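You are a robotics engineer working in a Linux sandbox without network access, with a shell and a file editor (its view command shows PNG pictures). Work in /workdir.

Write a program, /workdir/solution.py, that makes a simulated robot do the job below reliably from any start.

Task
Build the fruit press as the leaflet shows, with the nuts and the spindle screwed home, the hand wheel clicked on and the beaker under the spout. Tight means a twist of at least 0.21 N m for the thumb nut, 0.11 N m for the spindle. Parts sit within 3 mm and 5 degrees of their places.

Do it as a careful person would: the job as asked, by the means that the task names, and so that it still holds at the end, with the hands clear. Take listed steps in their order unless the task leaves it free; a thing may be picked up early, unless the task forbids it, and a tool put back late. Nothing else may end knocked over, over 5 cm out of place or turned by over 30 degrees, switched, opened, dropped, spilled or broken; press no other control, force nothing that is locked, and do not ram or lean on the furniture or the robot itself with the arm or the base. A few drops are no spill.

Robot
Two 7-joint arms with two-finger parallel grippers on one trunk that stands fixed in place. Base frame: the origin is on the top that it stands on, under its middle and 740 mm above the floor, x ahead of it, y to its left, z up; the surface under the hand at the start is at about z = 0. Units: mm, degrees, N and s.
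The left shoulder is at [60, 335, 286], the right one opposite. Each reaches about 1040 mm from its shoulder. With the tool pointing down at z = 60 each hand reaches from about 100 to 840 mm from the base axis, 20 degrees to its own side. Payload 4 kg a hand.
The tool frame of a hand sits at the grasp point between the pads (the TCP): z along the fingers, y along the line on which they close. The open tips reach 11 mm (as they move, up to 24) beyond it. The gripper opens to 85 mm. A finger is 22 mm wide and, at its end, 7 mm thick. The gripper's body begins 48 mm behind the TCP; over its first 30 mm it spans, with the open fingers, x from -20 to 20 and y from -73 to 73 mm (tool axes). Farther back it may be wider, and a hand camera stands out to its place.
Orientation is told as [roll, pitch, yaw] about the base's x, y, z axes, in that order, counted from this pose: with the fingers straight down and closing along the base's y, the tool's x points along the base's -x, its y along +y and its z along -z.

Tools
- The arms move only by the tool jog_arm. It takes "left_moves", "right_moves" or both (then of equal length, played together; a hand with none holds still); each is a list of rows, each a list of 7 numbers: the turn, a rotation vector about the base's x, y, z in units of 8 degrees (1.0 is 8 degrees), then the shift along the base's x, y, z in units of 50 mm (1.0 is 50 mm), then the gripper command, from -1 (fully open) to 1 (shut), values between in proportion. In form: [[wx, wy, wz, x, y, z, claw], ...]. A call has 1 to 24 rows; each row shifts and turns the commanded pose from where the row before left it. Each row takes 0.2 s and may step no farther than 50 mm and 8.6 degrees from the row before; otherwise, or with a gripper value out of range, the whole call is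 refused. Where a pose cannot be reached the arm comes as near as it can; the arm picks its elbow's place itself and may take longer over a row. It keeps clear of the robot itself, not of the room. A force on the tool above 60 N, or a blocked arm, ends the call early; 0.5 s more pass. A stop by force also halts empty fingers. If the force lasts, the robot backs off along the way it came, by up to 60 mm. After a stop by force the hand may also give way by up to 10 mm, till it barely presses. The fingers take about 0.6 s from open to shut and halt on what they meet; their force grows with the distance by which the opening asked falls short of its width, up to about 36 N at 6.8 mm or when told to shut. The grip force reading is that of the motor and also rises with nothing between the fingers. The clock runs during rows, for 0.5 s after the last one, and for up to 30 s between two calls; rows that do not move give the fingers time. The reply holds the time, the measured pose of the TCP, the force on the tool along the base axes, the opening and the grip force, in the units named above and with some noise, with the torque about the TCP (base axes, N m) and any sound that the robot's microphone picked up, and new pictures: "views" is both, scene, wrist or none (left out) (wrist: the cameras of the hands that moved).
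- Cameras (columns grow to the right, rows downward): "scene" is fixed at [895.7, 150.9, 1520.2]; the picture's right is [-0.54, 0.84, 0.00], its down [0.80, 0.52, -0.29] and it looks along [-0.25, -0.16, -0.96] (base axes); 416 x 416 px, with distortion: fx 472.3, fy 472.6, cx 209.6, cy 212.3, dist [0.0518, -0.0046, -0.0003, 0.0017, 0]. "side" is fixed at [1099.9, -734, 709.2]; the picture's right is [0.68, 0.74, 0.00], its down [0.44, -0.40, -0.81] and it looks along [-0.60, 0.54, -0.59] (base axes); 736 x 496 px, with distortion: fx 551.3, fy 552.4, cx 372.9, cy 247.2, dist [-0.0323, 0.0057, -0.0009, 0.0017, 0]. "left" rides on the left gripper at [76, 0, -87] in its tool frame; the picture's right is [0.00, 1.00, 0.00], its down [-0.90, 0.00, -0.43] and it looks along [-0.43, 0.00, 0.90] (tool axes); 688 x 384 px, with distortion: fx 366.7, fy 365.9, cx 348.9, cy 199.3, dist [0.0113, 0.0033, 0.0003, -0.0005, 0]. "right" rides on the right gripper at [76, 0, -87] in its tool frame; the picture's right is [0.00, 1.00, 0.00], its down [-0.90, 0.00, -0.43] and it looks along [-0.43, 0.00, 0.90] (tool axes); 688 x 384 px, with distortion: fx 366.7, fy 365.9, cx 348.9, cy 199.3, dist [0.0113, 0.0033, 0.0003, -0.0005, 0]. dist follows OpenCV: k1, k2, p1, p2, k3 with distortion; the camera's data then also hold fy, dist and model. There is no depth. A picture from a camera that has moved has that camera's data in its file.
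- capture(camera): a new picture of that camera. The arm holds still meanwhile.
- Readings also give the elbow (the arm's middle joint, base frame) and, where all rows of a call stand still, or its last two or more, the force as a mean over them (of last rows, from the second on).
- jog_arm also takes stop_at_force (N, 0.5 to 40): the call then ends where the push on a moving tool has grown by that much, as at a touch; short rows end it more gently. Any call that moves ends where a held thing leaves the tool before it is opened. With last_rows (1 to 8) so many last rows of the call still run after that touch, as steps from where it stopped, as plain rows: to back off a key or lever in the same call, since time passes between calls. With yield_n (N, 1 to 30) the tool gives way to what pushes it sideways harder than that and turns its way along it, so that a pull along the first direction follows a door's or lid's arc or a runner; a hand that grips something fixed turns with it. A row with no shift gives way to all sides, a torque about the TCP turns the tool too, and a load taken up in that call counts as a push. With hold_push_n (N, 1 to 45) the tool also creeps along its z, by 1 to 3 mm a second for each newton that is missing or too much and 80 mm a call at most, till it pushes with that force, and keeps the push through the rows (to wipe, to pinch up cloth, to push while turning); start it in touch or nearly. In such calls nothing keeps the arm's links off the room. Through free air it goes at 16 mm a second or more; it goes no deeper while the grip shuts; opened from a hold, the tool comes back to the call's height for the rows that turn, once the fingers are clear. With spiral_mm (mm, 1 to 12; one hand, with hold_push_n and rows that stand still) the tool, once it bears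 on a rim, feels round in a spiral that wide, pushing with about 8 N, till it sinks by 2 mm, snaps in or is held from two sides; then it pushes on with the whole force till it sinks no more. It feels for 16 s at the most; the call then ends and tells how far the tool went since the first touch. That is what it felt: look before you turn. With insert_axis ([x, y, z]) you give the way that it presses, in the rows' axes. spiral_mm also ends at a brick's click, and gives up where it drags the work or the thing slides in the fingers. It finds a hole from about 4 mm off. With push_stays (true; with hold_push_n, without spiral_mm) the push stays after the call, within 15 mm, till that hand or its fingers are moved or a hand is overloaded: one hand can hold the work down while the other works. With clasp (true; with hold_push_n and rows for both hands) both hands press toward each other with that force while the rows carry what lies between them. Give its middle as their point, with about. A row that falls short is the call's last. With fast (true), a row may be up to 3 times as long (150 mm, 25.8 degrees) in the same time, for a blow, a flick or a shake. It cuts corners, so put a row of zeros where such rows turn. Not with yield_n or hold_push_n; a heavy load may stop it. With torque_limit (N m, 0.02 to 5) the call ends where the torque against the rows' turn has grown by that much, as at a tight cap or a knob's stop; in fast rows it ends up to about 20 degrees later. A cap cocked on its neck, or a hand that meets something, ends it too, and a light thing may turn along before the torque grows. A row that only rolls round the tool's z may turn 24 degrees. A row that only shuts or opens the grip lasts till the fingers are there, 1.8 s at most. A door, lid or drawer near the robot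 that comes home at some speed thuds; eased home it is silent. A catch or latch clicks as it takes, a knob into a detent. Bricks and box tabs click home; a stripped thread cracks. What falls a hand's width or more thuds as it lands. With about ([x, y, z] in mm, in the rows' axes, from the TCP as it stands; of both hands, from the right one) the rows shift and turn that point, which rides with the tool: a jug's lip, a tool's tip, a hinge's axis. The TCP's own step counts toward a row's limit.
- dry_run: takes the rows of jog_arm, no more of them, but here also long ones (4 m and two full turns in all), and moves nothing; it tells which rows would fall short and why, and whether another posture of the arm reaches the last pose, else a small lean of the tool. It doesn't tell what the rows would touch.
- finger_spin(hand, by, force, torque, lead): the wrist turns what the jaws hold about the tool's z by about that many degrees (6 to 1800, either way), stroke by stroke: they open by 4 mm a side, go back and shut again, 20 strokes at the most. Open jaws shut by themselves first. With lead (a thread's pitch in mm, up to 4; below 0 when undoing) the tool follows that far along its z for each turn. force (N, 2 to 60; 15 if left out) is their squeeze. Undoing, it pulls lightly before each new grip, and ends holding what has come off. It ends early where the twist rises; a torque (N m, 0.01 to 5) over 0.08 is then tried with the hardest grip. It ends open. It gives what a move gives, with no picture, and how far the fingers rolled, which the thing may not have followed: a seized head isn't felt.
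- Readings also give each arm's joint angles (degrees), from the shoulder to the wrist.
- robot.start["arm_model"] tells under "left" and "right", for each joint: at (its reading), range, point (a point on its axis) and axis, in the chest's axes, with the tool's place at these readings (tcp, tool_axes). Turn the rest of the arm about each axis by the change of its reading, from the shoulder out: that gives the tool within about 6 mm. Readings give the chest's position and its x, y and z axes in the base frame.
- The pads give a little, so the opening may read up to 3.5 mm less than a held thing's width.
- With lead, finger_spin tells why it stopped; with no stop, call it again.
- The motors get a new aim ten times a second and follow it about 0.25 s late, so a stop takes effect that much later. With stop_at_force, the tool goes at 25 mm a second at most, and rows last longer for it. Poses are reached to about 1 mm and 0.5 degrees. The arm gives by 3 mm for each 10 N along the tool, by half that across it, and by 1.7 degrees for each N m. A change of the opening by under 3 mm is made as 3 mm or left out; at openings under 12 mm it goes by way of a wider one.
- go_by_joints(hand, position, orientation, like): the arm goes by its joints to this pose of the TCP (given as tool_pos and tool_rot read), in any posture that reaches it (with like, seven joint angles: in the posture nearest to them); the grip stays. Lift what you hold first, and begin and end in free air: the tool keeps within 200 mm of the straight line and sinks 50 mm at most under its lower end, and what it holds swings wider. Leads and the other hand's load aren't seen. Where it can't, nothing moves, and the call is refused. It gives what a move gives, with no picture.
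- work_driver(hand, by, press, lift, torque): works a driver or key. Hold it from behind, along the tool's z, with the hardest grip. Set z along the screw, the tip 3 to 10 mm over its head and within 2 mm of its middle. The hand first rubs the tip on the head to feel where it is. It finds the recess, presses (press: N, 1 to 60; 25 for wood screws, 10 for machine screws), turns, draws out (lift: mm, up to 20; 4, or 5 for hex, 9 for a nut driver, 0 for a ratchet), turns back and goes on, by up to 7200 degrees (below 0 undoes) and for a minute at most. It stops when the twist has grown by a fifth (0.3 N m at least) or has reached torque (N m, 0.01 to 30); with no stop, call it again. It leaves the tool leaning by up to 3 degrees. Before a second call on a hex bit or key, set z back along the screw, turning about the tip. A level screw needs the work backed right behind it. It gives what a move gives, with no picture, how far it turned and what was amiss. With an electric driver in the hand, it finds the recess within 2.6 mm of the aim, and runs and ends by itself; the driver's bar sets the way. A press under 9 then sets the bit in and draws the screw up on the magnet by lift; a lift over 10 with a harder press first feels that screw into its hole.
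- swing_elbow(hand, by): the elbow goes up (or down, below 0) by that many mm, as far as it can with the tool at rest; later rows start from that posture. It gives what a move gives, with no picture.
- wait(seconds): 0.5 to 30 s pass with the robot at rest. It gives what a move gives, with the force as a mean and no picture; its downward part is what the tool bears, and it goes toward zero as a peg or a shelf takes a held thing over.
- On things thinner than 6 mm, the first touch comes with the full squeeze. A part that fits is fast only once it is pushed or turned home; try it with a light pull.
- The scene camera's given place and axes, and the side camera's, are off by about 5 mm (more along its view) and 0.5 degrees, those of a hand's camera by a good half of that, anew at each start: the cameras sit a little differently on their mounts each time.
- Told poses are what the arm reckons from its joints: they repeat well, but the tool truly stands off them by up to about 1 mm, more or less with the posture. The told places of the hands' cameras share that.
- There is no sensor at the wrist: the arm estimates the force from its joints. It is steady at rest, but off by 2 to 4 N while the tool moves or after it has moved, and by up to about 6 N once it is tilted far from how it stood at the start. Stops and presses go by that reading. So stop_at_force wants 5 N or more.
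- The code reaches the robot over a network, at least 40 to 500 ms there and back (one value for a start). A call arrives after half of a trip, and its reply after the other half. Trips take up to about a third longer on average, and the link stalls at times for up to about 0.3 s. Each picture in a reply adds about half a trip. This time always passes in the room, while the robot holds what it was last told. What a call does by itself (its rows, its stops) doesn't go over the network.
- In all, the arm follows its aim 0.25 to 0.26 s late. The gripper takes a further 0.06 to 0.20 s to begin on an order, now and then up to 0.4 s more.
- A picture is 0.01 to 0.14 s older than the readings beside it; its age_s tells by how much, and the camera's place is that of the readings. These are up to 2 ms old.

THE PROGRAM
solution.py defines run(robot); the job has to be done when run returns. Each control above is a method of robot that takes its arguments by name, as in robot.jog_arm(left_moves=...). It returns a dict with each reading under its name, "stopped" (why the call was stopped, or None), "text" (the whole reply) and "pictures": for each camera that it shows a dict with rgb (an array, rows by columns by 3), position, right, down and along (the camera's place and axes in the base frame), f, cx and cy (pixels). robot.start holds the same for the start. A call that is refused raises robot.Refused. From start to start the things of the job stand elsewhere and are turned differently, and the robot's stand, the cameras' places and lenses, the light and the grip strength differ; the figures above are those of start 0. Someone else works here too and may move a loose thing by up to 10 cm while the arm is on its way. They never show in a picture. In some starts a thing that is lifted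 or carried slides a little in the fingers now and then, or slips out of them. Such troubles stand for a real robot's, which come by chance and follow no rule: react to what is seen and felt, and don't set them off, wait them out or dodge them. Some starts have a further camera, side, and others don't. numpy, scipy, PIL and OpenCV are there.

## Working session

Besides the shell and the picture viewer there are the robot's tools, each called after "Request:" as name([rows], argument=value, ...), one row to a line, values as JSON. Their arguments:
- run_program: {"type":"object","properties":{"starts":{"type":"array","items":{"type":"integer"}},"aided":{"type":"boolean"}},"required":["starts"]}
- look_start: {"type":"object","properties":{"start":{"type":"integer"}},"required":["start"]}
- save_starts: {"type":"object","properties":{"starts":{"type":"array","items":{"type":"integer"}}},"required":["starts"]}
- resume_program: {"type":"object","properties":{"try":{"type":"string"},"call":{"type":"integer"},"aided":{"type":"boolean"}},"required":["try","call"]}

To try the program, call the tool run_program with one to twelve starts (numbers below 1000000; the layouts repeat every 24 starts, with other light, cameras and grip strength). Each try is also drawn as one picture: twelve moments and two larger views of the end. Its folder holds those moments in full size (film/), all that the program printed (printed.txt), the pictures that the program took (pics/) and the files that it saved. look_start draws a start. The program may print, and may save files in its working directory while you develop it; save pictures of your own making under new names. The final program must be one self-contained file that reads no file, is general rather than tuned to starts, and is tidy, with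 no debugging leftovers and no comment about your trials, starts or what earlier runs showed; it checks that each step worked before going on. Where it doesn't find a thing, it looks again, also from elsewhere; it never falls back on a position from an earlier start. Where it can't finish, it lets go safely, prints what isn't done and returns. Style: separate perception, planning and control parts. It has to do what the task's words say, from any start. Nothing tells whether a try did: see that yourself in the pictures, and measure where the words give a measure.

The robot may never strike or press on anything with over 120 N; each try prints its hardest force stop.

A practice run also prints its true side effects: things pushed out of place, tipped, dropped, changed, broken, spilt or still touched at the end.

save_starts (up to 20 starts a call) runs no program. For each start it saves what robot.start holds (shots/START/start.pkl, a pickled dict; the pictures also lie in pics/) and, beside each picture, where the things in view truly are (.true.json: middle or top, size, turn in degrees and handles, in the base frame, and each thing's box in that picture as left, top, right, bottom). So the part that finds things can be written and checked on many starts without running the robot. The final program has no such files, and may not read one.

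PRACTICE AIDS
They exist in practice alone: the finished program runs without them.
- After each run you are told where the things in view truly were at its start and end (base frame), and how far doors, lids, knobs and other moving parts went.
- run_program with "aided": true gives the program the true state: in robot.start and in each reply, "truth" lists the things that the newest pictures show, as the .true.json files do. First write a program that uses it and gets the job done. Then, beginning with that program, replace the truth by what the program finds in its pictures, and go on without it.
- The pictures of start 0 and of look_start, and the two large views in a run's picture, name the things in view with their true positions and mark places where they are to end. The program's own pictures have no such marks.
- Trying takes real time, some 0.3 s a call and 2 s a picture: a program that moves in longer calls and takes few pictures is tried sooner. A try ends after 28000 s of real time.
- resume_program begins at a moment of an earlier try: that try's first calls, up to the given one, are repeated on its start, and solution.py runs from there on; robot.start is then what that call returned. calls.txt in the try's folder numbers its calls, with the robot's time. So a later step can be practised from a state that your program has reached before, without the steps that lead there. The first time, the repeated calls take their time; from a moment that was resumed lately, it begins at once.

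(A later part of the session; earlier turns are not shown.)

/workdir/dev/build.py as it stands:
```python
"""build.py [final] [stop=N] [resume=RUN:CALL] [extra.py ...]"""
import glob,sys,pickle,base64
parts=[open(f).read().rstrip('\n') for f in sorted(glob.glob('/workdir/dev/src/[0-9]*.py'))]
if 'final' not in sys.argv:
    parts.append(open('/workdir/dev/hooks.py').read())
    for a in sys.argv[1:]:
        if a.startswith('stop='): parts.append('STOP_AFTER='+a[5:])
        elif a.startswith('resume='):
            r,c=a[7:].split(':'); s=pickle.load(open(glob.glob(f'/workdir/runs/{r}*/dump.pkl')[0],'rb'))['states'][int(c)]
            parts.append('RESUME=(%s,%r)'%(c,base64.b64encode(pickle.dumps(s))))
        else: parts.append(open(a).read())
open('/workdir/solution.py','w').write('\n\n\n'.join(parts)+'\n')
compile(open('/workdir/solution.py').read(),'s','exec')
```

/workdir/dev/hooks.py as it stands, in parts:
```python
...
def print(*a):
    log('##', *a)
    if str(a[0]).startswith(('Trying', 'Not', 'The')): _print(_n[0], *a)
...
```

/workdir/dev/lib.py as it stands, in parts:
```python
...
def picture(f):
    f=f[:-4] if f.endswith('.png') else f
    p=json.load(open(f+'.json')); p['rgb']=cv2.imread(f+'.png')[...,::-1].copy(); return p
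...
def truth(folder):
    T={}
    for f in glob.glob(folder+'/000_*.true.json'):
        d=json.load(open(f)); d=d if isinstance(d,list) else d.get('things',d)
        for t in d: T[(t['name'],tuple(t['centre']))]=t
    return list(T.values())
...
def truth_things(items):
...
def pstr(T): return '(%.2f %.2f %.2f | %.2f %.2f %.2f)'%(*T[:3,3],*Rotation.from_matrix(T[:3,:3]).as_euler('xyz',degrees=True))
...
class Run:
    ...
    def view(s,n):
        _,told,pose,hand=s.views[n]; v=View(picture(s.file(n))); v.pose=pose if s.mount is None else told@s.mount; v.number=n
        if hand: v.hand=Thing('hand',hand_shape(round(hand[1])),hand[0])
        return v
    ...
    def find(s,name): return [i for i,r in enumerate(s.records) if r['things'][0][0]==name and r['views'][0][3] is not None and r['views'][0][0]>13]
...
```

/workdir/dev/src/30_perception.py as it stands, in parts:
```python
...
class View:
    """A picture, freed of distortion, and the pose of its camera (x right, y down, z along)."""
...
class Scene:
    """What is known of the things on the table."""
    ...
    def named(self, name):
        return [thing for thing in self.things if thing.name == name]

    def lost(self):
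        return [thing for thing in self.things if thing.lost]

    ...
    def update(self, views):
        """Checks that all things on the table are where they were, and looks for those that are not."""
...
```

```bash
cd /workdir/dev; cat src/60_job.py; cat lib.py
```

```text
# ======================================================================================
# The job: the leaflet's steps in their order.
# ======================================================================================

class Job:
    ATTEMPTS = 7

    def __init__(self, robot):
        self.link = Link(robot)
        self.arms = [Arm(self.link, side) for side in ("left", "right")]
        self.scene = Scene()
        self.base, self.rack, self.block = (self.scene.named(name)[0] for name in ("base", "rack", "block"))
        self.built = []
        self.spots = []         # the places on the table from which parts have been taken
        self.active = None      # the arm that is out over the table
        self.carrying = None    # the transfer whose part has been taken and not yet been seen in its seat

    def obstacles(self, *without):
        return Obstacles(self.scene.known(*without))

    def nearest_arm(self, point):
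        return min(self.arms, key=lambda arm: norm(arm.limb.shoulder[:2] - point[:2]))

    def park(self, arm):
        arm.travel(pose_of(np.r_[arm.limb.shoulder[:2] + [330, 120 * arm.sign], 400, 0, 0, 0]), self.obstacles())

    def use(self, arm):
        if self.active not in (None, arm):
            self.park(self.active)
        self.active = arm

    # ---- Looking

    def view_from(self, arms, target, distance, camera_bearing, obliquity=25.5):
        """A picture of a point, taken by the first of some arms that can; None if none can."""
        for arm in arms:
            tool = plan_view(arm.limb, np.array(target), distance, camera_bearing, self.obstacles(),
                             max(arm.opening, arm.asked), obliquity)
            if tool is not None:
                self.use(arm)
                arm.travel(tool, self.obstacles())
                return arm.look()
        return None

    def begin(self):
        """Takes both hands out of the way and finds the press."""
        for arm in self.arms:
            arm.sail([arm.limb.raised(arm.stance, 400)])
            self.park(arm)
        self.scene.find([self.link.view("scene")], self.base)
        for y in (0, 300, -300, 600, -600):
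            if self.base.lost:
                view = self.view_from([self.nearest_arm([550, y])], [550, y, 0], 560, 0, 0)
                self.scene.find([view] if view else [], self.base)
        if self.base.lost:
            raise Trouble("the press is not to be found")

    def survey(self):
        """Looks over the table round the press, from more and more places, until nothing is lost."""
        views = []
        for x, y, side in ((50, -280, 0), (50, 280, 0), (150, 0, 0), (-60, 380, 90), (-60, -380, -90), (-120, 0, 0)):
            target = moved(self.base.pose, [x, y, 0])
            arms = sorted(self.arms, key=lambda arm: norm(arm.limb.shoulder - target) - 300 * (arm.mount is not None))
            view = self.view_from(arms, target, 560, heading(self.base.pose) + side, 0)
            views += [view] if view else []
            if len(views) >= 2:
                self.scene.update(views)
                if not self.scene.lost():
                    return
        raise Trouble(f"the {self.scene.lost()[0].name} is not to be found")

    def calibrate(self, arm):
        """Measures how an arm's camera sits, by looking at one thing from all sides."""
        if arm.mount is not None:
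            return
        arm.grip(85)
        hoops = [hoop for hoop in self.scene.known() if "hoop" in hoop.name and not hoop.host]
        thing = min([self.base] + hoops, key=lambda thing: abs(norm((thing.middle - arm.limb.shoulder)[:2]) - 450)
                    - 80 * (thing is self.base))
        target = moved(thing.pose, [0, 0, min(thing.shape.middle[2], PLATE_TOP)])
        distance, outward = 330 if thing is self.base else 230, bearing(target - arm.limb.shoulder)
        views = [self.view_from([arm], target, distance * scale, outward + roll, obliquity) for roll, scale, obliquity
                 in ((0, 1.5, 0), (45, 1, 25.5), (135, 1, 25.5), (-135, 1, 25.5), (-45, 1, 25.5))]
        found = calibrate([view for view in views if view], thing, self.scene.known(thing))
        if found is None:
            thing.lost = True
            raise Trouble(f"the {thing.name} is not where it was")
        arm.mount = found[0]
        self.scene.shove(thing, found[1] @ inverse(thing.pose))

    def check_on(self, view, thing, sway):
        if not self.scene.track(view, thing, sway, 0.33 if thing is self.base else 0.42):
            thing.lost = True
            raise Trouble(f"the {thing.name} is not where it was")

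    def spot(self, view, part, sway):
        """Places a part that is about to be taken."""
        self.check_on(view, part.host or part, sway)
        spin = 1 if KINDS[part.name].period else 0
        if part.host and not self.scene.refine(view, part, centre_frame(part), (0.7, sway, 0.3, 0.3, 0.3, spin), 0.3):
            self.scene.lose(part)
            raise Trouble(f"the {part.name} is not where it was")

    def sight(self, arm, plan, doubt):
        """Places the held part in the hand, and the thing that it is to go into."""
        view, part = arm.look(), plan.part
        part.pose = view.hand.pose @ arm.load.pose
        frame = view.hand.pose.copy()
        frame[:3, 3] = moved(part.pose, plan.grasp.point)
        play = np.array(KINDS[part.name].play)
        if not any(self.scene.refine(view, part, frame, play * [scale, 1, scale, 1, scale, 1], need)
                   for scale, need in ((doubt, 0.5), (3 * doubt, 0.35))):
            raise Trouble(f"the {part.name} is not held as it should be")
        arm.load.pose = inverse(view.hand.pose) @ part.pose
        if plan.host:
            self.check_on(view, plan.host, 1.5)

    # ---- Handling

    def fetch(self, arm, plan):
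        """Takes a part and lifts it free."""
        part, grasp = plan.part, plan.grasp
        part.pose = plan.pick
        self.use(arm)
        arm.asked = min(grasp.width + grasp.spare + 20, 85)
        stance = arm.limb.stance(part.pose @ grasp.tool)
        arm.travel(pose_of(arm.limb.raised(stance, stance[2] + KINDS[part.name].look)), self.obstacles())
        self.spot(arm.look(), part, 5)
        offset, rotation = step_between(plan.pick, part.pose)
        if norm(offset) > 15 or norm(rotation) > 15:
            raise Trouble(f"the {part.name} has been moved")
        arm.asked = grasp.width + grasp.spare
        above = moved(part.pose, part.shape.corners)[:, 2].max() - moved(part.pose, grasp.point)[2] + 20
        arm.move(shift(z=above) @ part.pose @ grasp.tool)
        self.spot(arm.look(), part, 2)
        arm.settle(shift(z=above) @ part.pose @ grasp.tool, 1.2)
        if arm.feel(part.pose @ grasp.tool, 9, 5):
            arm.rise(above, 10)
            raise Trouble(f"the fingers met something at the {part.name}")
        arm.grip(0)
        print("grip", part.name, arm.opening)
        if abs(arm.opening - grasp.width) > 3.5:
            arm.grip(grasp.width + grasp.spare + 10)
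            arm.rise(above, 10)
            raise Trouble(f"the fingers missed the {part.name}")
        arm.load = part.at(inverse(arm.tool) @ part.pose)
        arm.load.pose[1, 3] = inverse(grasp.tool)[1, 3]
        if not part.host:
            self.spots.append(shift(*part.middle[:2]) @ turn(z=heading(part.pose)))
        part.host, self.carrying = None, plan
        arm.rise(part.lift, 8)

    def insert(self, arm, plan):
        """Brings the held part to its seat, or to where its thread or catch begins."""
        seat = plan.seat
        stop = seat.thread + 3 * seat.clicks

        def tool_at(height, aside=0.0):
            return plan.target(height, aside) @ inverse(arm.load.pose)

        def short():
            return (arm.tool @ arm.load.pose)[2, 3] - plan.target(stop)[2, 3]

        for attempt in range(4):
            arm.travel(tool_at(seat.hover, seat.aside), self.obstacles(plan.part))
            self.sight(arm, plan, 1 + min(attempt, 1))
            arm.sail([arm.stance_of(tool_at(height, seat.aside)) for height in (seat.hover - 4, seat.entry + 5)], 25)
            if seat.aside and arm.feel(tool_at(5), 8, 4):
                arm.move(tool_at(seat.hover, seat.aside + 6), 8)
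                continue
            arm.settle(tool_at(seat.entry + 5))
            touched = seat.entry > stop + 25 and arm.feel(tool_at(stop + 6), 9, 5)
            touched = arm.feel(tool_at(stop - 3), 7, 2) or touched
            print("touched", touched, round(short(), 1))
            if short() > 1.5:
                arm.feel(tool_at(stop - 9), 13, 2.5)
                print("pushed", round(short(), 1))
            allowed = min(3.5, (seat.entry - stop) * 0.6) if seat.entry else 3.5
            if short() > allowed and attempt and seat.entry:
                arm.grope(3, 12)
                print("groped", round(short(), 1))
            if short() <= allowed:
                return
            arm.rise(max(seat.entry + 8 - stop - short(), 8), 8)
            arm.move(tool_at(seat.entry + 8, seat.aside), 8)
        raise Trouble(f"the {seat.name} does not go into its place")

    def screw(self, arm, plan):
        """Screws the held part home. Backs it out again if it jams on the way."""
        seat = plan.seat
        needed = seat.thread / seat.pitch * 360
        arm.load = None
        turned, jams = 0.0, 0
        while turned < needed + 1500 and jams < 3:
            rolled, risen = arm.spin(1800 if turned else 480, seat.pitch, 0.3)
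            turned += max(rolled, 1)
            if risen and turned > needed - 600:
                arm.spin(40, seat.pitch, seat.torque)
                return
            jams += risen
            if turned < 600:
                centred = plan.target(seat.thread - turned / 360 * seat.pitch) @ plan.grasp.tool
                arm.sail([np.r_[centred[:3, 3], 0, 0, arm.stance[5]]], 5)
        raise Trouble(f"the {seat.name} does not screw home")

    def click(self, arm, plan):
        """Presses the held part on until its catch takes."""
        self.link.heard = ""
        for force in (30, 38):
            arm.feel(shift(z=-0.8 * force) @ arm.tool, force, 3)
            arm.aim = shift(z=-0.6 * max(arm.reading("contact_force")[2], 0)) @ arm.tool
            if "snap" in self.link.heard or "click" in self.link.heard:
                arm.move(arm.tool, 5)
                return
        raise Trouble(f"the {plan.seat.name} does not click on")

    def release(self, arm, plan):
        arm.load = None
        arm.grip(plan.grasp.width + plan.grasp.spare)
        away = plan.target(max(plan.seat.entry, 30), 1.25 * plan.seat.aside)[:3, 3] - plan.target()[:3, 3]
        arm.move(shift(*away) @ arm.aim, 15)

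    def confirm(self, arm, plan):
        """Looks whether a part stands in its seat, or where near it."""
        part, seat, kind = plan.part, plan.seat, KINDS[plan.part.name]
        self.carrying = None
        part.pose, part.host, part.lift = plan.target(), plan.host, seat.hover
        arm.sail([arm.limb.raised(arm.stance, (part.pose @ plan.grasp.tool)[2, 3] + kind.look)])
        view, spin = arm.look(), 1.5 * bool(kind.period)
        starts = [shift(z=height) for height in np.arange(0, seat.entry + 8, 12)]
        if not (self.scene.refine(view, part, centre_frame(part), (2, 2, 2, 1.5, 1.5, spin), 0.5)
                or self.scene.refine(view, part, centre_frame(part), (4, 4, 4, 4, 4, 3 * spin), 0.35, starts)):
            self.scene.lose(part)
            raise Trouble(f"the {part.name} is not to be seen in its place")
        middle = shift(*part.shape.middle)
        offset, rotation = step_between(plan.target() @ middle, part.pose @ middle)
        print("seated", part.name, offset.round(1), rotation.round(1))
        if norm(offset * [1, 1, 0.7]) > 4 or norm(rotation) > 4.5:
            raise Trouble(f"the {part.name} does not sit right")
        part.pose = plan.target()

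    def deliver(self, arm, plan):
        self.carrying = plan
        self.insert(arm, plan)
        if plan.seat.thread:
            self.screw(arm, plan)
        if plan.seat.clicks:
            self.click(arm, plan)
        self.release(arm, plan)
        self.confirm(arm, plan)
        if plan.host is self.base:
            self.built.append(plan.part)

    # ---- Deciding

    def best_plan(self, arms, parts, host, seat):
        """The arm and the plan that bring one of some parts to a seat most easily, or None."""
        choices = [(arm, plan_transfer(arm.limb, part, host, seat, self.obstacles(part)))
                   for arm, part in product(arms, parts)]
        return min((choice for choice in choices if choice[1]), default=None,
                   key=lambda choice: choice[1].cost + 2 * (choice[0].mount is None))

    def spare_seats(self, part):
        """The free places where a part can wait, each as a host and a seat."""
        places = {"stave": [(self.rack, seat) for seat in RACK_SEATS], "spindle": [(self.block, BLOCK_SEAT)]}.get(
            part.name, [(None, Seat(part.name, spot, 0, 30)) for spot in self.spots])
        return [(host, seat) for host, seat in places
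                if self.obstacles(part, host).gap(part.shape, frame_of(host) @ seat.pose) > 12]

    def choose(self, seat):
        """The next transfer: of a part to its seat, or to a place from where it can be taken there."""
        builder = self.nearest_arm(self.base.middle)
        self.calibrate(builder)
        arms = [builder] if seat.name == "stave" else self.arms
        parts = [part for part in self.scene.known(*self.built) if part.name == seat.name]
        parts.sort(key=lambda part: (part.host is not self.base, -norm(part.middle - builder.limb.shoulder)))
        for part in parts:
            choice = self.best_plan(arms, [part], self.base, seat)
            if choice:
                return choice
        for part in parts:
            for host, spare in sorted(self.spare_seats(part), key=lambda place: norm(
                    (frame_of(place[0]) @ place[1].pose)[:3, 3] - builder.limb.shoulder)):
                waiting = replace(part, pose=frame_of(host) @ spare.pose, lift=spare.hover)
                if any(plan_transfer(arm.limb, waiting, self.base, seat, self.obstacles(part)) for arm in arms):
                    choice = self.best_plan(self.arms, [part], host, spare)
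                    if choice:
                        return choice
        raise Trouble(f"no arm can take the {seat.name} to its place")

    def empty_hand(self):
        """After a trouble: puts down a part that is still held, or looks for one that is not."""
        arm, plan = self.active, self.carrying
        if arm.load and arm.opening > plan.grasp.width - 4:
            plans = [plan_placing(arm.limb, plan.part, plan.grasp, host, seat, self.obstacles(plan.part))
                     for host, seat in self.spare_seats(plan.part) if not (host and host.lost)]
            if not any(plans):
                raise Trouble(f"there is no place to put the {plan.part.name} down")
            self.deliver(arm, min(filter(None, plans), key=lambda plan: plan.cost))
        elif norm((arm.tool @ inverse(plan.grasp.tool) - plan.target())[:2, 3]) < 25:
            self.release(arm, plan)
            self.confirm(arm, plan)
            if plan.host is self.base and not (plan.seat.thread or plan.seat.clicks):
                self.built.append(plan.part)
        else:
            arm.load = self.carrying = None
            self.scene.lose(plan.part)

    def install(self, seat):
        """Does one step of the leaflet, trying again after a trouble."""
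        count = len(self.built)
        for _ in range(self.ATTEMPTS):
            try:
                if self.carrying:
                    self.empty_hand()
                if len(self.built) == count:
                    if self.scene.lost():
                        self.survey()
                    arm, plan = self.choose(seat)
                    self.calibrate(arm)
                    print("PLAN", plan.part.name, arm.side, round(plan.cost, 2), plan.grasp.width, plan.grasp.cost)
                    self.fetch(arm, plan)
                    self.deliver(arm, plan)
                if len(self.built) > count:
                    return
            except Trouble as trouble:
                print(f"Trying again, as {trouble}.")
        raise Trouble(f"the {seat.name} could not be put in its place")

    def run(self):
        if not self.built:
            self.begin()
        for seat in STEPS[len(self.built):]:
            self.install(seat)
        self.park(self.active)


def run(robot):
    Job(robot).run()
import glob,json,pickle,sys,time,re,os
import builtins
for _f in sorted(glob.glob('/workdir/dev/src/[0-9]*.py')): exec(compile(open(_f).read(),_f,'exec'))
np.set_printoptions(suppress=True,precision=2,linewidth=170)
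def picture(f):
    f=f[:-4] if f.endswith('.png') else f
    p=json.load(open(f+'.json')); p['rgb']=cv2.imread(f+'.png')[...,::-1].copy(); return p
def load(f,mount=np.eye(4),opening=85):
    v=View(picture(f),mount)
    if 'left' in f or 'right' in f: v.hand=Thing('hand',hand_shape(opening),v.told@inverse(CAMERA_IN_TOOL))
    return v
def truth(folder):
    T={}
    for f in glob.glob(folder+'/000_*.true.json'):
        d=json.load(open(f)); d=d if isinstance(d,list) else d.get('things',d)
        for t in d: T[(t['name'],tuple(t['centre']))]=t
    return list(T.values())
def wire(v,things,scale=2,box=None):
    """picture with the outlines that ray casting predicts"""
    h,w=v.rgb.shape[:2]; x0,y0,x1,y1=box or (0,0,w,h)
    U,V=np.meshgrid(np.arange(x0*scale,x1*scale),np.arange(y0*scale,y1*scale))
    px=np.c_[(U.ravel()+.5)/scale-.5,(V.ravel()+.5)/scale-.5]
    out=[v.cast(things,px[i:i+100000]) for i in range(0,len(px),100000)]
    d,n,m=(np.concatenate(x) for x in zip(*out)); d=d.reshape(U.shape); n=n.reshape(*U.shape,3); m=m.reshape(U.shape)
    e=np.zeros(U.shape,bool)
    e[:,1:]|=(m[:,1:]!=m[:,:-1])|((n[:,1:]*n[:,:-1]).sum(2)<.88)|(np.abs(d[:,1:]-d[:,:-1])>5)
    e[1:]|=(m[1:]!=m[:-1])|((n[1:]*n[:-1]).sum(2)<.88)|(np.abs(d[1:]-d[:-1])>5)
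    im=cv2.resize(v.rgb[y0:y1,x0:x1,::-1],None,fx=scale,fy=scale,interpolation=cv2.INTER_CUBIC).clip(0,255).astype(np.uint8)
    im[e&((U+V)%4<2)]=(0,255,0)
    return im
def hcat(ims):
    h=max(i.shape[0] for i in ims)
    return np.hstack([np.pad(i,((0,h-i.shape[0]),(0,4),(0,0))) for i in ims])
def vcat(ims):
    w=max(i.shape[1] for i in ims)
    return np.vstack([np.pad(i,((0,4),(0,w-i.shape[1]),(0,0))) for i in ims])
M21=nudge([-0.06,3.4,3.26,0.09,-0.25,0.11])
P21=shift(504,252.07)@turn(z=9.5)
def truth_things(items):
    out=[]
    for t in items:
        n,(x,y,z),a=t['name'],t['centre'],t.get('yaw',0) or 0
        if n=='fruit press base': out.append(Thing('base',BASE,shift(x,y)@turn(z=a-90)@shift(-28.5)))
        elif n=='stave': out.append(Thing('stave',STAVE,shift(x,y,z-51)@turn(z=a+90)))
        elif n=='cross beam': out.append(Thing('beam',BEAM,shift(x,y,z-10)@turn(z=a+90)))
        elif n=='black hoop': out.append(Thing(n,BLACK_HOOP,shift(x,y,z-8)@turn(z=a-90)))
        elif n=='brass hoop': out.append(Thing(n,BRASS_HOOP,shift(x,y,z-8)@turn(z=a-90)))
        elif n=='plunger': out.append(Thing(n,PLUNGER,shift(x,y,z-51)))
        elif n=='thumb nut': out.append(Thing('nut',NUT,shift(x,y,z-12)))
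        elif n=='juice beaker': out.append(Thing('beaker',BEAKER,shift(x,y,z-24)))
    st=[t for t in out if t.name=='stave']
    if len(st)==8:
        c=np.mean([t.pose[:3,3] for t in st],0); out.append(Thing('rack',RACK,shift(c[0],c[1])@turn(z=heading(st[0].pose))))
    return out
def dots(o,scale=2,box=None,im=None):
    v=o.view; h,w=v.rgb.shape[:2]
    if im is None: im=cv2.resize(v.rgb[...,::-1],None,fx=scale,fy=scale,interpolation=cv2.INTER_CUBIC).clip(0,255).astype(np.uint8)
    if len(o.points):
        off,tr=o.matches(np.zeros(len(o.points)),.8)
        for p,t in zip(o.pixels,tr/o.weights.clip(1e-6)):
            cv2.circle(im,tuple(int(round(x)) for x in (p+.5)*scale-.5),1,(0,255,0) if t>.4 else (255,0,255),-1)
    if box=='auto' and len(o.points):
        a=np.maximum(o.pixels.min(0)-15,0)*scale; b=(o.pixels.max(0)+15)*scale; im=im[int(a[1]):int(b[1]),int(a[0]):int(b[0])]
    return im
def pstr(T): return '(%.2f %.2f %.2f | %.2f %.2f %.2f)'%(*T[:3,3],*Rotation.from_matrix(T[:3,:3]).as_euler('xyz',degrees=True))
from scipy.spatial import cKDTree
def dimfit(make,p0,views,poses,others=None,sig=(1,1,1,.2,.2,.3),psig=3,rounds=4,first=(4,4,1,0,0,3),show=True):
    """fits the dimensions p0 (dict) of make(p) with a loose pose per view"""
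    names=list(p0); p=np.array([p0[k] for k in names],float); start=p.copy()
    mk=lambda p: make(type('P',(),dict(zip(names,p))))
    lines=lambda sh:[np.vstack(x) for x in zip(*(s.lines() for s in sh.solids))]
    poses=[P.copy() for P in poses]; others=others or [[]]*len(views); sig=np.array(sig,float)
    sh=mk(p)
    if first is not None:
        for i,v in enumerate(views): poses[i]=fit([v],[Thing('x',sh,poses[i])],others[i],poses[i]@shift(*sh.middle),first).motion@poses[i]
    pri=np.zeros((len(views),6))
    for rd in range(rounds):
        sh=mk(p); S,E=lines(sh); L=norm(E-S,axis=1); cnt=np.where(L>8.6,np.round(L/2.5),1).astype(int)
        line=np.repeat(np.arange(len(S)),cnt); share=np.concatenate([(np.arange(n)+.5)/n for n in cnt])[:,None]
        pts=S[line]*(1-share)+E[line]*share; tree=cKDTree(pts); D=[]
        for k in range(len(p)):
            q=p.copy(); q[k]+=.01; S2,E2=lines(mk(q)); D.append(((S2[line]*(1-share)+E2[line]*share)-pts)/.01)
        D=np.array(D); n=len(p)+6*len(views); J=[]; O=[]
        for i,v in enumerate(views):
            o=Outline(v,[Thing('x',sh,poses[i])],others[i],8); fr=poses[i]@shift(*sh.middle); r=o.rates(fr)
            idx=tree.query(moved(inverse(poses[i]),o.points))[1]
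            j=np.zeros((len(idx),n)); j[:,:len(p)]=np.einsum('knd,nd->nk',D[:,idx],r[:,:3]); j[:,len(p)+6*i:len(p)+6*i+6]=r*sig
            J.append(j); O.append(o)
        x=np.zeros(n)
        for blur in ((3,2.5,2,1.5) if rd==0 else (2,1.5,1.2,1)) if rd<2 else (1.2,1,.8,.8):
            A=np.diag(np.r_[np.full(len(p),1/psig**2),np.ones(n-len(p))]); b=np.r_[(start-p)/psig**2,-pri.ravel()]; sup=0;ext=0
            for o,j in zip(O,J):
                off,t=o.matches(j@x,blur); A=A+j.T@(j*t[:,None]); b=b+j.T@(off*t); sup+=t.sum(); ext+=o.weights.sum()
            x=np.linalg.solve(A,b)
        p=p+x[:len(p)]; d=x[len(p):].reshape(-1,6); pri+=d
        for i in range(len(views)):
            poses[i]=poses[i]@shift(*sh.middle)@nudge(d[i]*sig)@shift(*-sh.middle)
    sd=np.sqrt(np.diag(np.linalg.inv(A)))
    print('support %.2f'%(sup/ext),' '.join('%s=%.2f(%.2f)'%z for z in zip(names,p,sd)))
    if show:
        for P in poses: print('  ',pstr(P))
    return mk(p),poses
class Run:
    def __init__(s,name):
        s.dir=glob.glob(f'/workdir/runs/{name}*')[0]; d=pickle.load(open(s.dir+'/dump.pkl','rb')); s.records=d['records']; s.states=d['states']
        s.files=sorted(glob.glob(s.dir+'/pics/*[te].json')); s.files=[f for f in s.files if 'true' not in f]
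        s.pos=np.array([json.load(open(f))['position'] for f in s.files]); s.mount=None; s.shots='/workdir/shots/%d/pics'%(int(s.dir.split('start')[-1])%24)
        s.views={v[0]:v for r in s.records for v in r['views']}
    def file(s,n): return s.files[norm(s.pos-s.views[n][1][:3,3],axis=1).argmin()][:-5]
    def view(s,n):
        _,told,pose,hand=s.views[n]; v=View(picture(s.file(n))); v.pose=pose if s.mount is None else told@s.mount; v.number=n
        if hand: v.hand=Thing('hand',hand_shape(round(hand[1])),hand[0])
        return v
    def rec(s,i):
        r=s.records[i]; un=lambda L:[Thing(n,globals()[sh],p) for n,sh,p in L]
        return [s.view(v[0]) for v in r['views']],un(r['things']),un(r['others']),r['frame'],r['spread'],r['motion']
    def find(s,name): return [i for i,r in enumerate(s.records) if r['things'][0][0]==name and r['views'][0][3] is not None and r['views'][0][0]>13]
def crop(v,thing,scale=3,pad=14,overlay=None):
    px=v.project(moved(thing.pose,thing.shape.corners)); h,w=v.rgb.shape[:2]
    x0,y0=np.clip(px.min(0)-pad,0,[w-8,h-8]).astype(int); x1,y1=np.clip(px.max(0)+pad,8,[w,h]).astype(int)
    return wire(v,overlay,scale,(x0,y0,x1,y1)) if overlay else cv2.resize(v.rgb[y0:y1,x0:x1,::-1],None,fx=scale,fy=scale,interpolation=cv2.INTER_CUBIC).clip(0,255).astype(np.uint8)
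def recal(R):
    ids=[i for i in R.find('base') if len(R.records[i]['things'])==1 and R.records[i]['spread'][0]==6]
    V=[R.rec(i)[0][0] for i in ids]; _,T,O,*_=R.rec(ids[0]); b=T[0]; b.pose[2,3]=0
    R.mount,b.pose=calibrate(V,b,O); R.base=b; return R
def table_views(Rs,name,shape,period=0,maxn=14,first=(5,5,0,0,0,6),until=None):
    """all views that show a thing still on the table"""
    out=[]
    for R in Rs:
        seen=set(); tr=[t for t in truth_things(truth(R.shots)) if t.name==name]
        for i,r in enumerate(R.records):
            n=r['views'][0][0]
            if n in seen or n<14 or r['views'][0][3] is None: continue
            seen.add(n); V,T,O,fr,sp,mo=R.rec(i); v=V[0]
            for t in T+O:
                if t.name==name and abs(t.pose[2,3])<4:
                    P=t.pose.copy(); P[2,3]=0; P=shift(*P[:3,3])@turn(z=heading(P))
                    if tr: P=min(tr,key=lambda q:norm(q.pose[:3,3]-P[:3,3])).pose
                    th=Thing(name,shape,P)
                    if v.shows(moved(P,shape.corners)).mean()>.6:
                        oth=[o for o in T+O if o is not t]
                        f=fit([v],[th],oth,centre_frame(th),first if period else first[:3]+(0,0,0))
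                        if f.support>.4: out.append((norm(v.pose[:3,3]-P[:3,3]),f.extent,v,f.motion@P,oth))
    out.sort(key=lambda o:-o[1]); return [o[2:] for o in out[:maxn]]
def show(views,shape,fn,n=5,scale=3,name='x'):
    ims=[]
    for v,P,O in views[:n]:
        t=Thing(name,shape,P); o=Outline(v,[t],O,4); ims.append(dots(o,scale,'auto'))
    cv2.imwrite('/workdir/tmp/'+fn,hcat(ims))
```

```bash
cd /workdir/dev; cat fake.py lg.sh lx.sh; ls ../runs ../runs/007*; ls ../runs/007_start3* | head -30
```

```text
"""kinematic stand-in for the robot: checks the planning with true poses, no pictures"""
from lib import *
import lib
class Fake:
    class Refused(Exception): pass
    def __init__(s,st):
        s.start=pickle.load(open(f'/workdir/shots/{st}/start.pkl','rb')); s.r=dict(s.start); s.t=0; s.calls=0; s.job=None; s.worst=[0,0,0]; s.r['text']='heard: snap'
    def jog_arm(s,left_moves=None,right_moves=None,**k):
        side='left' if left_moves else 'right'; rows=left_moves or right_moves; arm=s.job.arms[side=='right']; T=arm.tool; roll=-arm.sign*s.r[side+'_joint angles'][6]
        assert 1<=len(rows)<=24; stop=None; c=s.job.carrying
        for r in rows:
            r=np.array(r); assert norm(r[:3])*8<=8.6 and norm(r[3:6])<=1
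            p=T[:3,3]+r[3:6]*50; T=turn(*r[:3]*8)@T; T[:3,3]=p
            if 'stop_at_force' in k and arm.load:
                d=(T@arm.load.pose)[2,3]-c.target(c.seat.thread)[2,3]
                if d<0: T[2,3]-=d; stop='force'; break
            sp,b,_=arm.limb.posture(T); roll=roll+wrapped(arm.limb.stance(T)[5]-bearing(moved(T,[0,0,-309.5])-arm.limb.shoulder)-roll)
            if s.calls>8: s.worst=np.maximum(s.worst,[sp,b,abs(roll)])
        s.r[side+'_tool_pos']=list(T[:3,3]); s.r[side+'_tool_rot']=list(Rotation.from_matrix((T@turn(y=180))[:3,:3]).as_euler('xyz',degrees=True))
        s.r[side+'_joint angles']=[0]*6+[-arm.sign*roll]; s.r[side+'_grip_width']=max((1-rows[-1][6])*42.5,s.width if arm.asked<1 else 0)
        s.t+=.2*len(rows)+.8; s.calls+=1; s.r['stopped']=stop; return s.r
    def finger_spin(s,by,**k): return {**s.r,'fingers rolled':by,'stopped':'twist' if by>500 else None}
    def capture(s,**k): return dict(s.r,pictures=s.start['pictures'])
def setup(st):
    R=Fake(st); job=R.job=Job(R); T=truth_things(truth(f'/workdir/shots/{st}/pics')); R.width=10
    B=[t for t in T if t.name=='base'][0].pose
    for n,sh,guess in(('wheel',WHEEL,(100,350)),('block',BLOCK,(-20,355))):
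        for k in range(40):
            P=B@shift(guess[0]-8*k,guess[1]+3*k)
            if Obstacles(T).gap(sh,P)>20: break
        T.append(Thing(n,sh,P))
    for t in job.scene.things:
        if not t.host:
            m=next(x for x in T if x.name==t.name); T.remove(m); job.scene.shove(t,m.pose); t.lost=False
    Arm.look=lambda a:type('V',(),dict(hand=Thing('h',None,a.tool),doubt=0))
    lib.fit=lambda *a:Fit(np.eye(4),1,100); Scene.find=lambda *a:None; Scene.track=lambda *a:True; Scene.refine=lambda *a:True
    return R,job
def trial(st):
    R,job=setup(st); out=[]
    lib.calibrate=lambda v,t,o:(out.append('cal%d:%s'%(len(v),t.name[:5])),(np.eye(4),t.pose))[1]
    lib.print=lambda *a:out.append('%s%s%s%d'%(a[1][:2],a[2][0].upper(),'e' if a[4]==32 and a[1]!='beam' else '',round((a[5]-(a[4]==32 and a[1]!='beam'))*15))) if a[0]=='PLAN' else out.append(a[0]) if a[0].startswith(('Try','Not')) else None
    rs=Job.fetch
    def pk(self,arm,plan): R.width=plan.grasp.width; return rs(self,arm,plan)
    Job.fetch=pk; t=time.time()
    try: job.run()
    except Trouble as e: out.append('TROUBLE %s'%e)
    Job.fetch=rs
    print(st,' '.join(out).replace(' .','.'),'| calls',R.calls,'t',round(R.t),np.round(R.worst),'cpu',round(time.time()-t),flush=True)
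if __name__=='__main__':
    for st in sys.argv[1:]: trial(int(st))
#!/bin/bash
# lg.sh RUN from to : log lines between calls
f=$(ls -d /workdir/runs/$1* | head -1)/log.txt
awk -v a=$2 -v b=$3 '/^[0-9]+ /{n=$1} n>=a&&n<=b' $f | tr -d "'" | sed 's/, /,/g; s/  */ /g; s/\[ /[/g; s/{views: wrist}/LOOK/; s/stop_at_force: /f/' | cut -c1-${4:-200}
grep -v "cam in\|^      T \[" $(ls -d /workdir/runs/$1*)/log.txt | sed -e 's/| *[a-z]* joints allow a turn[^]]*\]//' | grep -v '^ *$' | awk '/^[0-9]+ t/{printf "\n%s",$0; next}{printf "%s",$0}' | tr -d "'" | sed 's/, /,/g; s/   */ /g; s/the twist at the wrist rose to the torque asked for/TWIST/g' | cut -c1-${2:-260}
../runs:
003_start21
004_start21
005_start21
006_start1
006_start2
006_start21
006_start4
007_start21
007_start3
008_start3
009_start3
010_start3
011_start3
012_start3

../runs/007_start21:
calls.txt
dump.pkl
film
film.png
log.txt
pics
printed.txt
solution.py

../runs/007_start3:
calls.txt
dump.pkl
film
film.png
log.txt
pics
printed.txt
solution.py
calls.txt
dump.pkl
film
film.png
log.txt
pics
printed.txt
solution.py
```

```bash
cd /workdir/dev; cat > t17.py <<'E'
from lib import *
import lib
for name in ('007_start3','007_start21'):
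    R=Run(name); print(name, sorted(R.views)[:12])
    sc=Scene(); base=sc.named('base')[0]
    f=sorted(glob.glob(R.dir+'/pics/*scene.json')); print(f[:3])
    t=time.time()
    sc.find([View(picture(f[-1][:-5]))],base); print('base',pstr(base.pose),time.time()-t)
    ns=[n for n in sorted(R.views) if R.views[n][3] is not None][:3]
    V=[R.view(n) for n in ns]
    for v in V: v.pose=v.told
    for k in (2,3):
        t=time.time(); sc.update(V[:k]); print('update',k,time.time()-t,[x.name for x in sc.lost()])
    for x in sc.things: print('  ',x.name,pstr(x.pose))
    for x in truth_things(truth(R.shots)): 
        if x.name!='stave': print('  T',x.name,pstr(x.pose))
E
python3 t17.py
```

```text
007_start3 [7, 9, 12, 15, 17, 19, 22, 24, 26, 40, 50, 54]
['/workdir/runs/007_start3/pics/000_scene.json', '/workdir/runs/007_start3/pics/009_scene.json']
find base 0.81 [569. 251.]
base (568.76 251.02 0.00 | 0.00 0.00 1.26) 8.564844608306885
find rack 0.71 [708. -24.]
find beam 0.9 [747. 541.]
find black hoop 0.63 [495. 446.]
find brass hoop 0.82 [483.  42.]
find plunger 0.74 [ 430. -109.]
find block 0.7 [532. 597.]
find beaker 0.76 [736. 355.]
find wheel 0.73 [658. 598.]
find nut 0.89 [629. 484.]
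find nut 0.85 [674. 432.]
update 2 39.64333438873291 []
update 3 3.7011566162109375 []
   base (555.87 241.42 0.00 | 0.00 0.00 1.17)
   rack (707.76 -24.26 0.00 | 0.00 0.00 -5.29)
   beam (746.74 540.80 0.00 | 0.00 0.00 177.15)
   black hoop (494.59 446.34 0.00 | 0.00 0.00 179.37)
   brass hoop (483.35 41.94 0.00 | 0.00 0.00 -179.79)
   plunger (429.76 -109.33 0.00 | 0.00 0.00 0.00)
   block (531.62 597.31 0.00 | 0.00 0.00 72.71)
   beaker (735.89 354.62 0.00 | 0.00 0.00 0.00)
   wheel (658.01 597.54 0.00 | 0.00 0.00 37.40)
   nut (629.07 483.60 0.00 | 0.00 0.00 0.00)
   nut (673.96 432.20 0.00 | 0.00 0.00 0.00)
   stave (672.68 -99.34 6.00 | 0.00 0.00 -5.29)
   stave (677.48 -47.57 6.00 | 0.00 0.00 -5.29)
   stave (682.27 4.21 6.00 | 0.00 0.00 -5.29)
   stave (687.07 55.99 6.00 | 0.00 0.00 -5.29)
   stave (728.44 -104.51 6.00 | 0.00 0.00 -5.29)
   stave (733.24 -52.73 6.00 | 0.00 0.00 -5.29)
   stave (738.04 -0.96 6.00 | 0.00 0.00 -5.29)
   stave (742.83 50.82 6.00 | 0.00 0.00 -5.29)
   spindle (531.62 597.31 4.30 | 0.00 0.00 72.71)
  T base (557.50 241.50 0.00 | 0.00 0.00 1.00)
  T black hoop (495.00 447.00 0.00 | 0.00 0.00 -1.00)
  T brass hoop (481.00 41.00 0.00 | 0.00 0.00 0.00)
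  T plunger (429.00 -110.00 0.00 | 0.00 0.00 0.00)
  T beam (749.00 542.00 0.00 | 0.00 0.00 177.00)
  T beaker (737.00 355.00 0.00 | 0.00 0.00 0.00)
  T nut (674.00 433.00 0.00 | 0.00 0.00 0.00)
  T nut (630.00 485.00 0.00 | 0.00 0.00 0.00)
  T rack (704.50 -23.50 0.00 | 0.00 0.00 -5.00)
007_start21 [7, 9, 12, 15, 17, 19, 22, 24, 26, 40, 50, 54]
['/workdir/runs/007_start21/pics/000_scene.json', '/workdir/runs/007_start21/pics/009_scene.json']
find base 0.82 [508. 251.]
base (508.49 251.02 0.00 | 0.00 0.00 10.16) 11.521287202835083
find rack 0.68 [674. -73.]
find beam 0.84 [719. 510.]
find black hoop 0.69 [452. 497.]
find brass hoop 0.86 [504.  27.]
find plunger 0.73 [ 403. -103.]
find block 0.6 [450. 633.]
find beaker 0.66 [730. 308.]
find wheel 0.74 [590. 619.]
find nut 0.85 [576. 555.]
find nut 0.83 [602. 471.]
update 2 41.38762712478638 []
update 3 4.49087119102478 []
   base (506.58 249.35 0.00 | 0.00 0.00 9.54)
   rack (673.51 -72.96 0.00 | 0.00 0.00 -2.86)
   beam (719.49 509.93 0.00 | 0.00 0.00 175.23)
   black hoop (454.27 493.90 0.00 | 0.00 0.00 7.64)
   brass hoop (503.80 26.80 0.00 | 0.00 0.00 173.93)
   plunger (405.44 -110.00 0.00 | 0.00 0.00 0.00)
   block (450.00 632.62 0.00 | 0.00 0.00 31.11)
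   beaker (734.92 304.24 0.00 | 0.00 0.00 0.00)
   wheel (590.25 619.40 0.00 | 0.00 0.00 25.14)
   nut (582.04 552.70 0.00 | 0.00 0.00 0.00)
   nut (607.77 470.09 0.00 | 0.00 0.00 0.00)
   stave (641.65 -149.47 6.00 | 0.00 0.00 -2.86)
   stave (644.25 -97.53 6.00 | 0.00 0.00 -2.86)
   stave (646.84 -45.60 6.00 | 0.00 0.00 -2.86)
   stave (649.43 6.34 6.00 | 0.00 0.00 -2.86)
   stave (697.58 -152.26 6.00 | 0.00 0.00 -2.86)
   stave (700.18 -100.33 6.00 | 0.00 0.00 -2.86)
   stave (702.77 -48.39 6.00 | 0.00 0.00 -2.86)
   stave (705.37 3.54 6.00 | 0.00 0.00 -2.86)
   spindle (450.00 632.62 4.30 | 0.00 0.00 31.11)
  T base (503.93 252.05 0.00 | 0.00 0.00 10.00)
  T black hoop (453.00 497.00 0.00 | 0.00 0.00 8.00)
  T brass hoop (504.00 26.00 0.00 | 0.00 0.00 -6.00)
  T plunger (404.00 -104.00 0.00 | 0.00 0.00 0.00)
  T beam (716.00 513.00 0.00 | 0.00 0.00 175.00)
  T beaker (731.00 307.00 0.00 | 0.00 0.00 0.00)
  T nut (603.00 472.00 0.00 | 0.00 0.00 0.00)
  T nut (577.00 556.00 0.00 | 0.00 0.00 0.00)
  T rack (673.25 -74.38 0.00 | 0.00 0.00 -3.00)
```

```bash
cd /workdir/dev; python3 build.py; wc -l ../solution.py
```

```text
1698 ../solution.py
```

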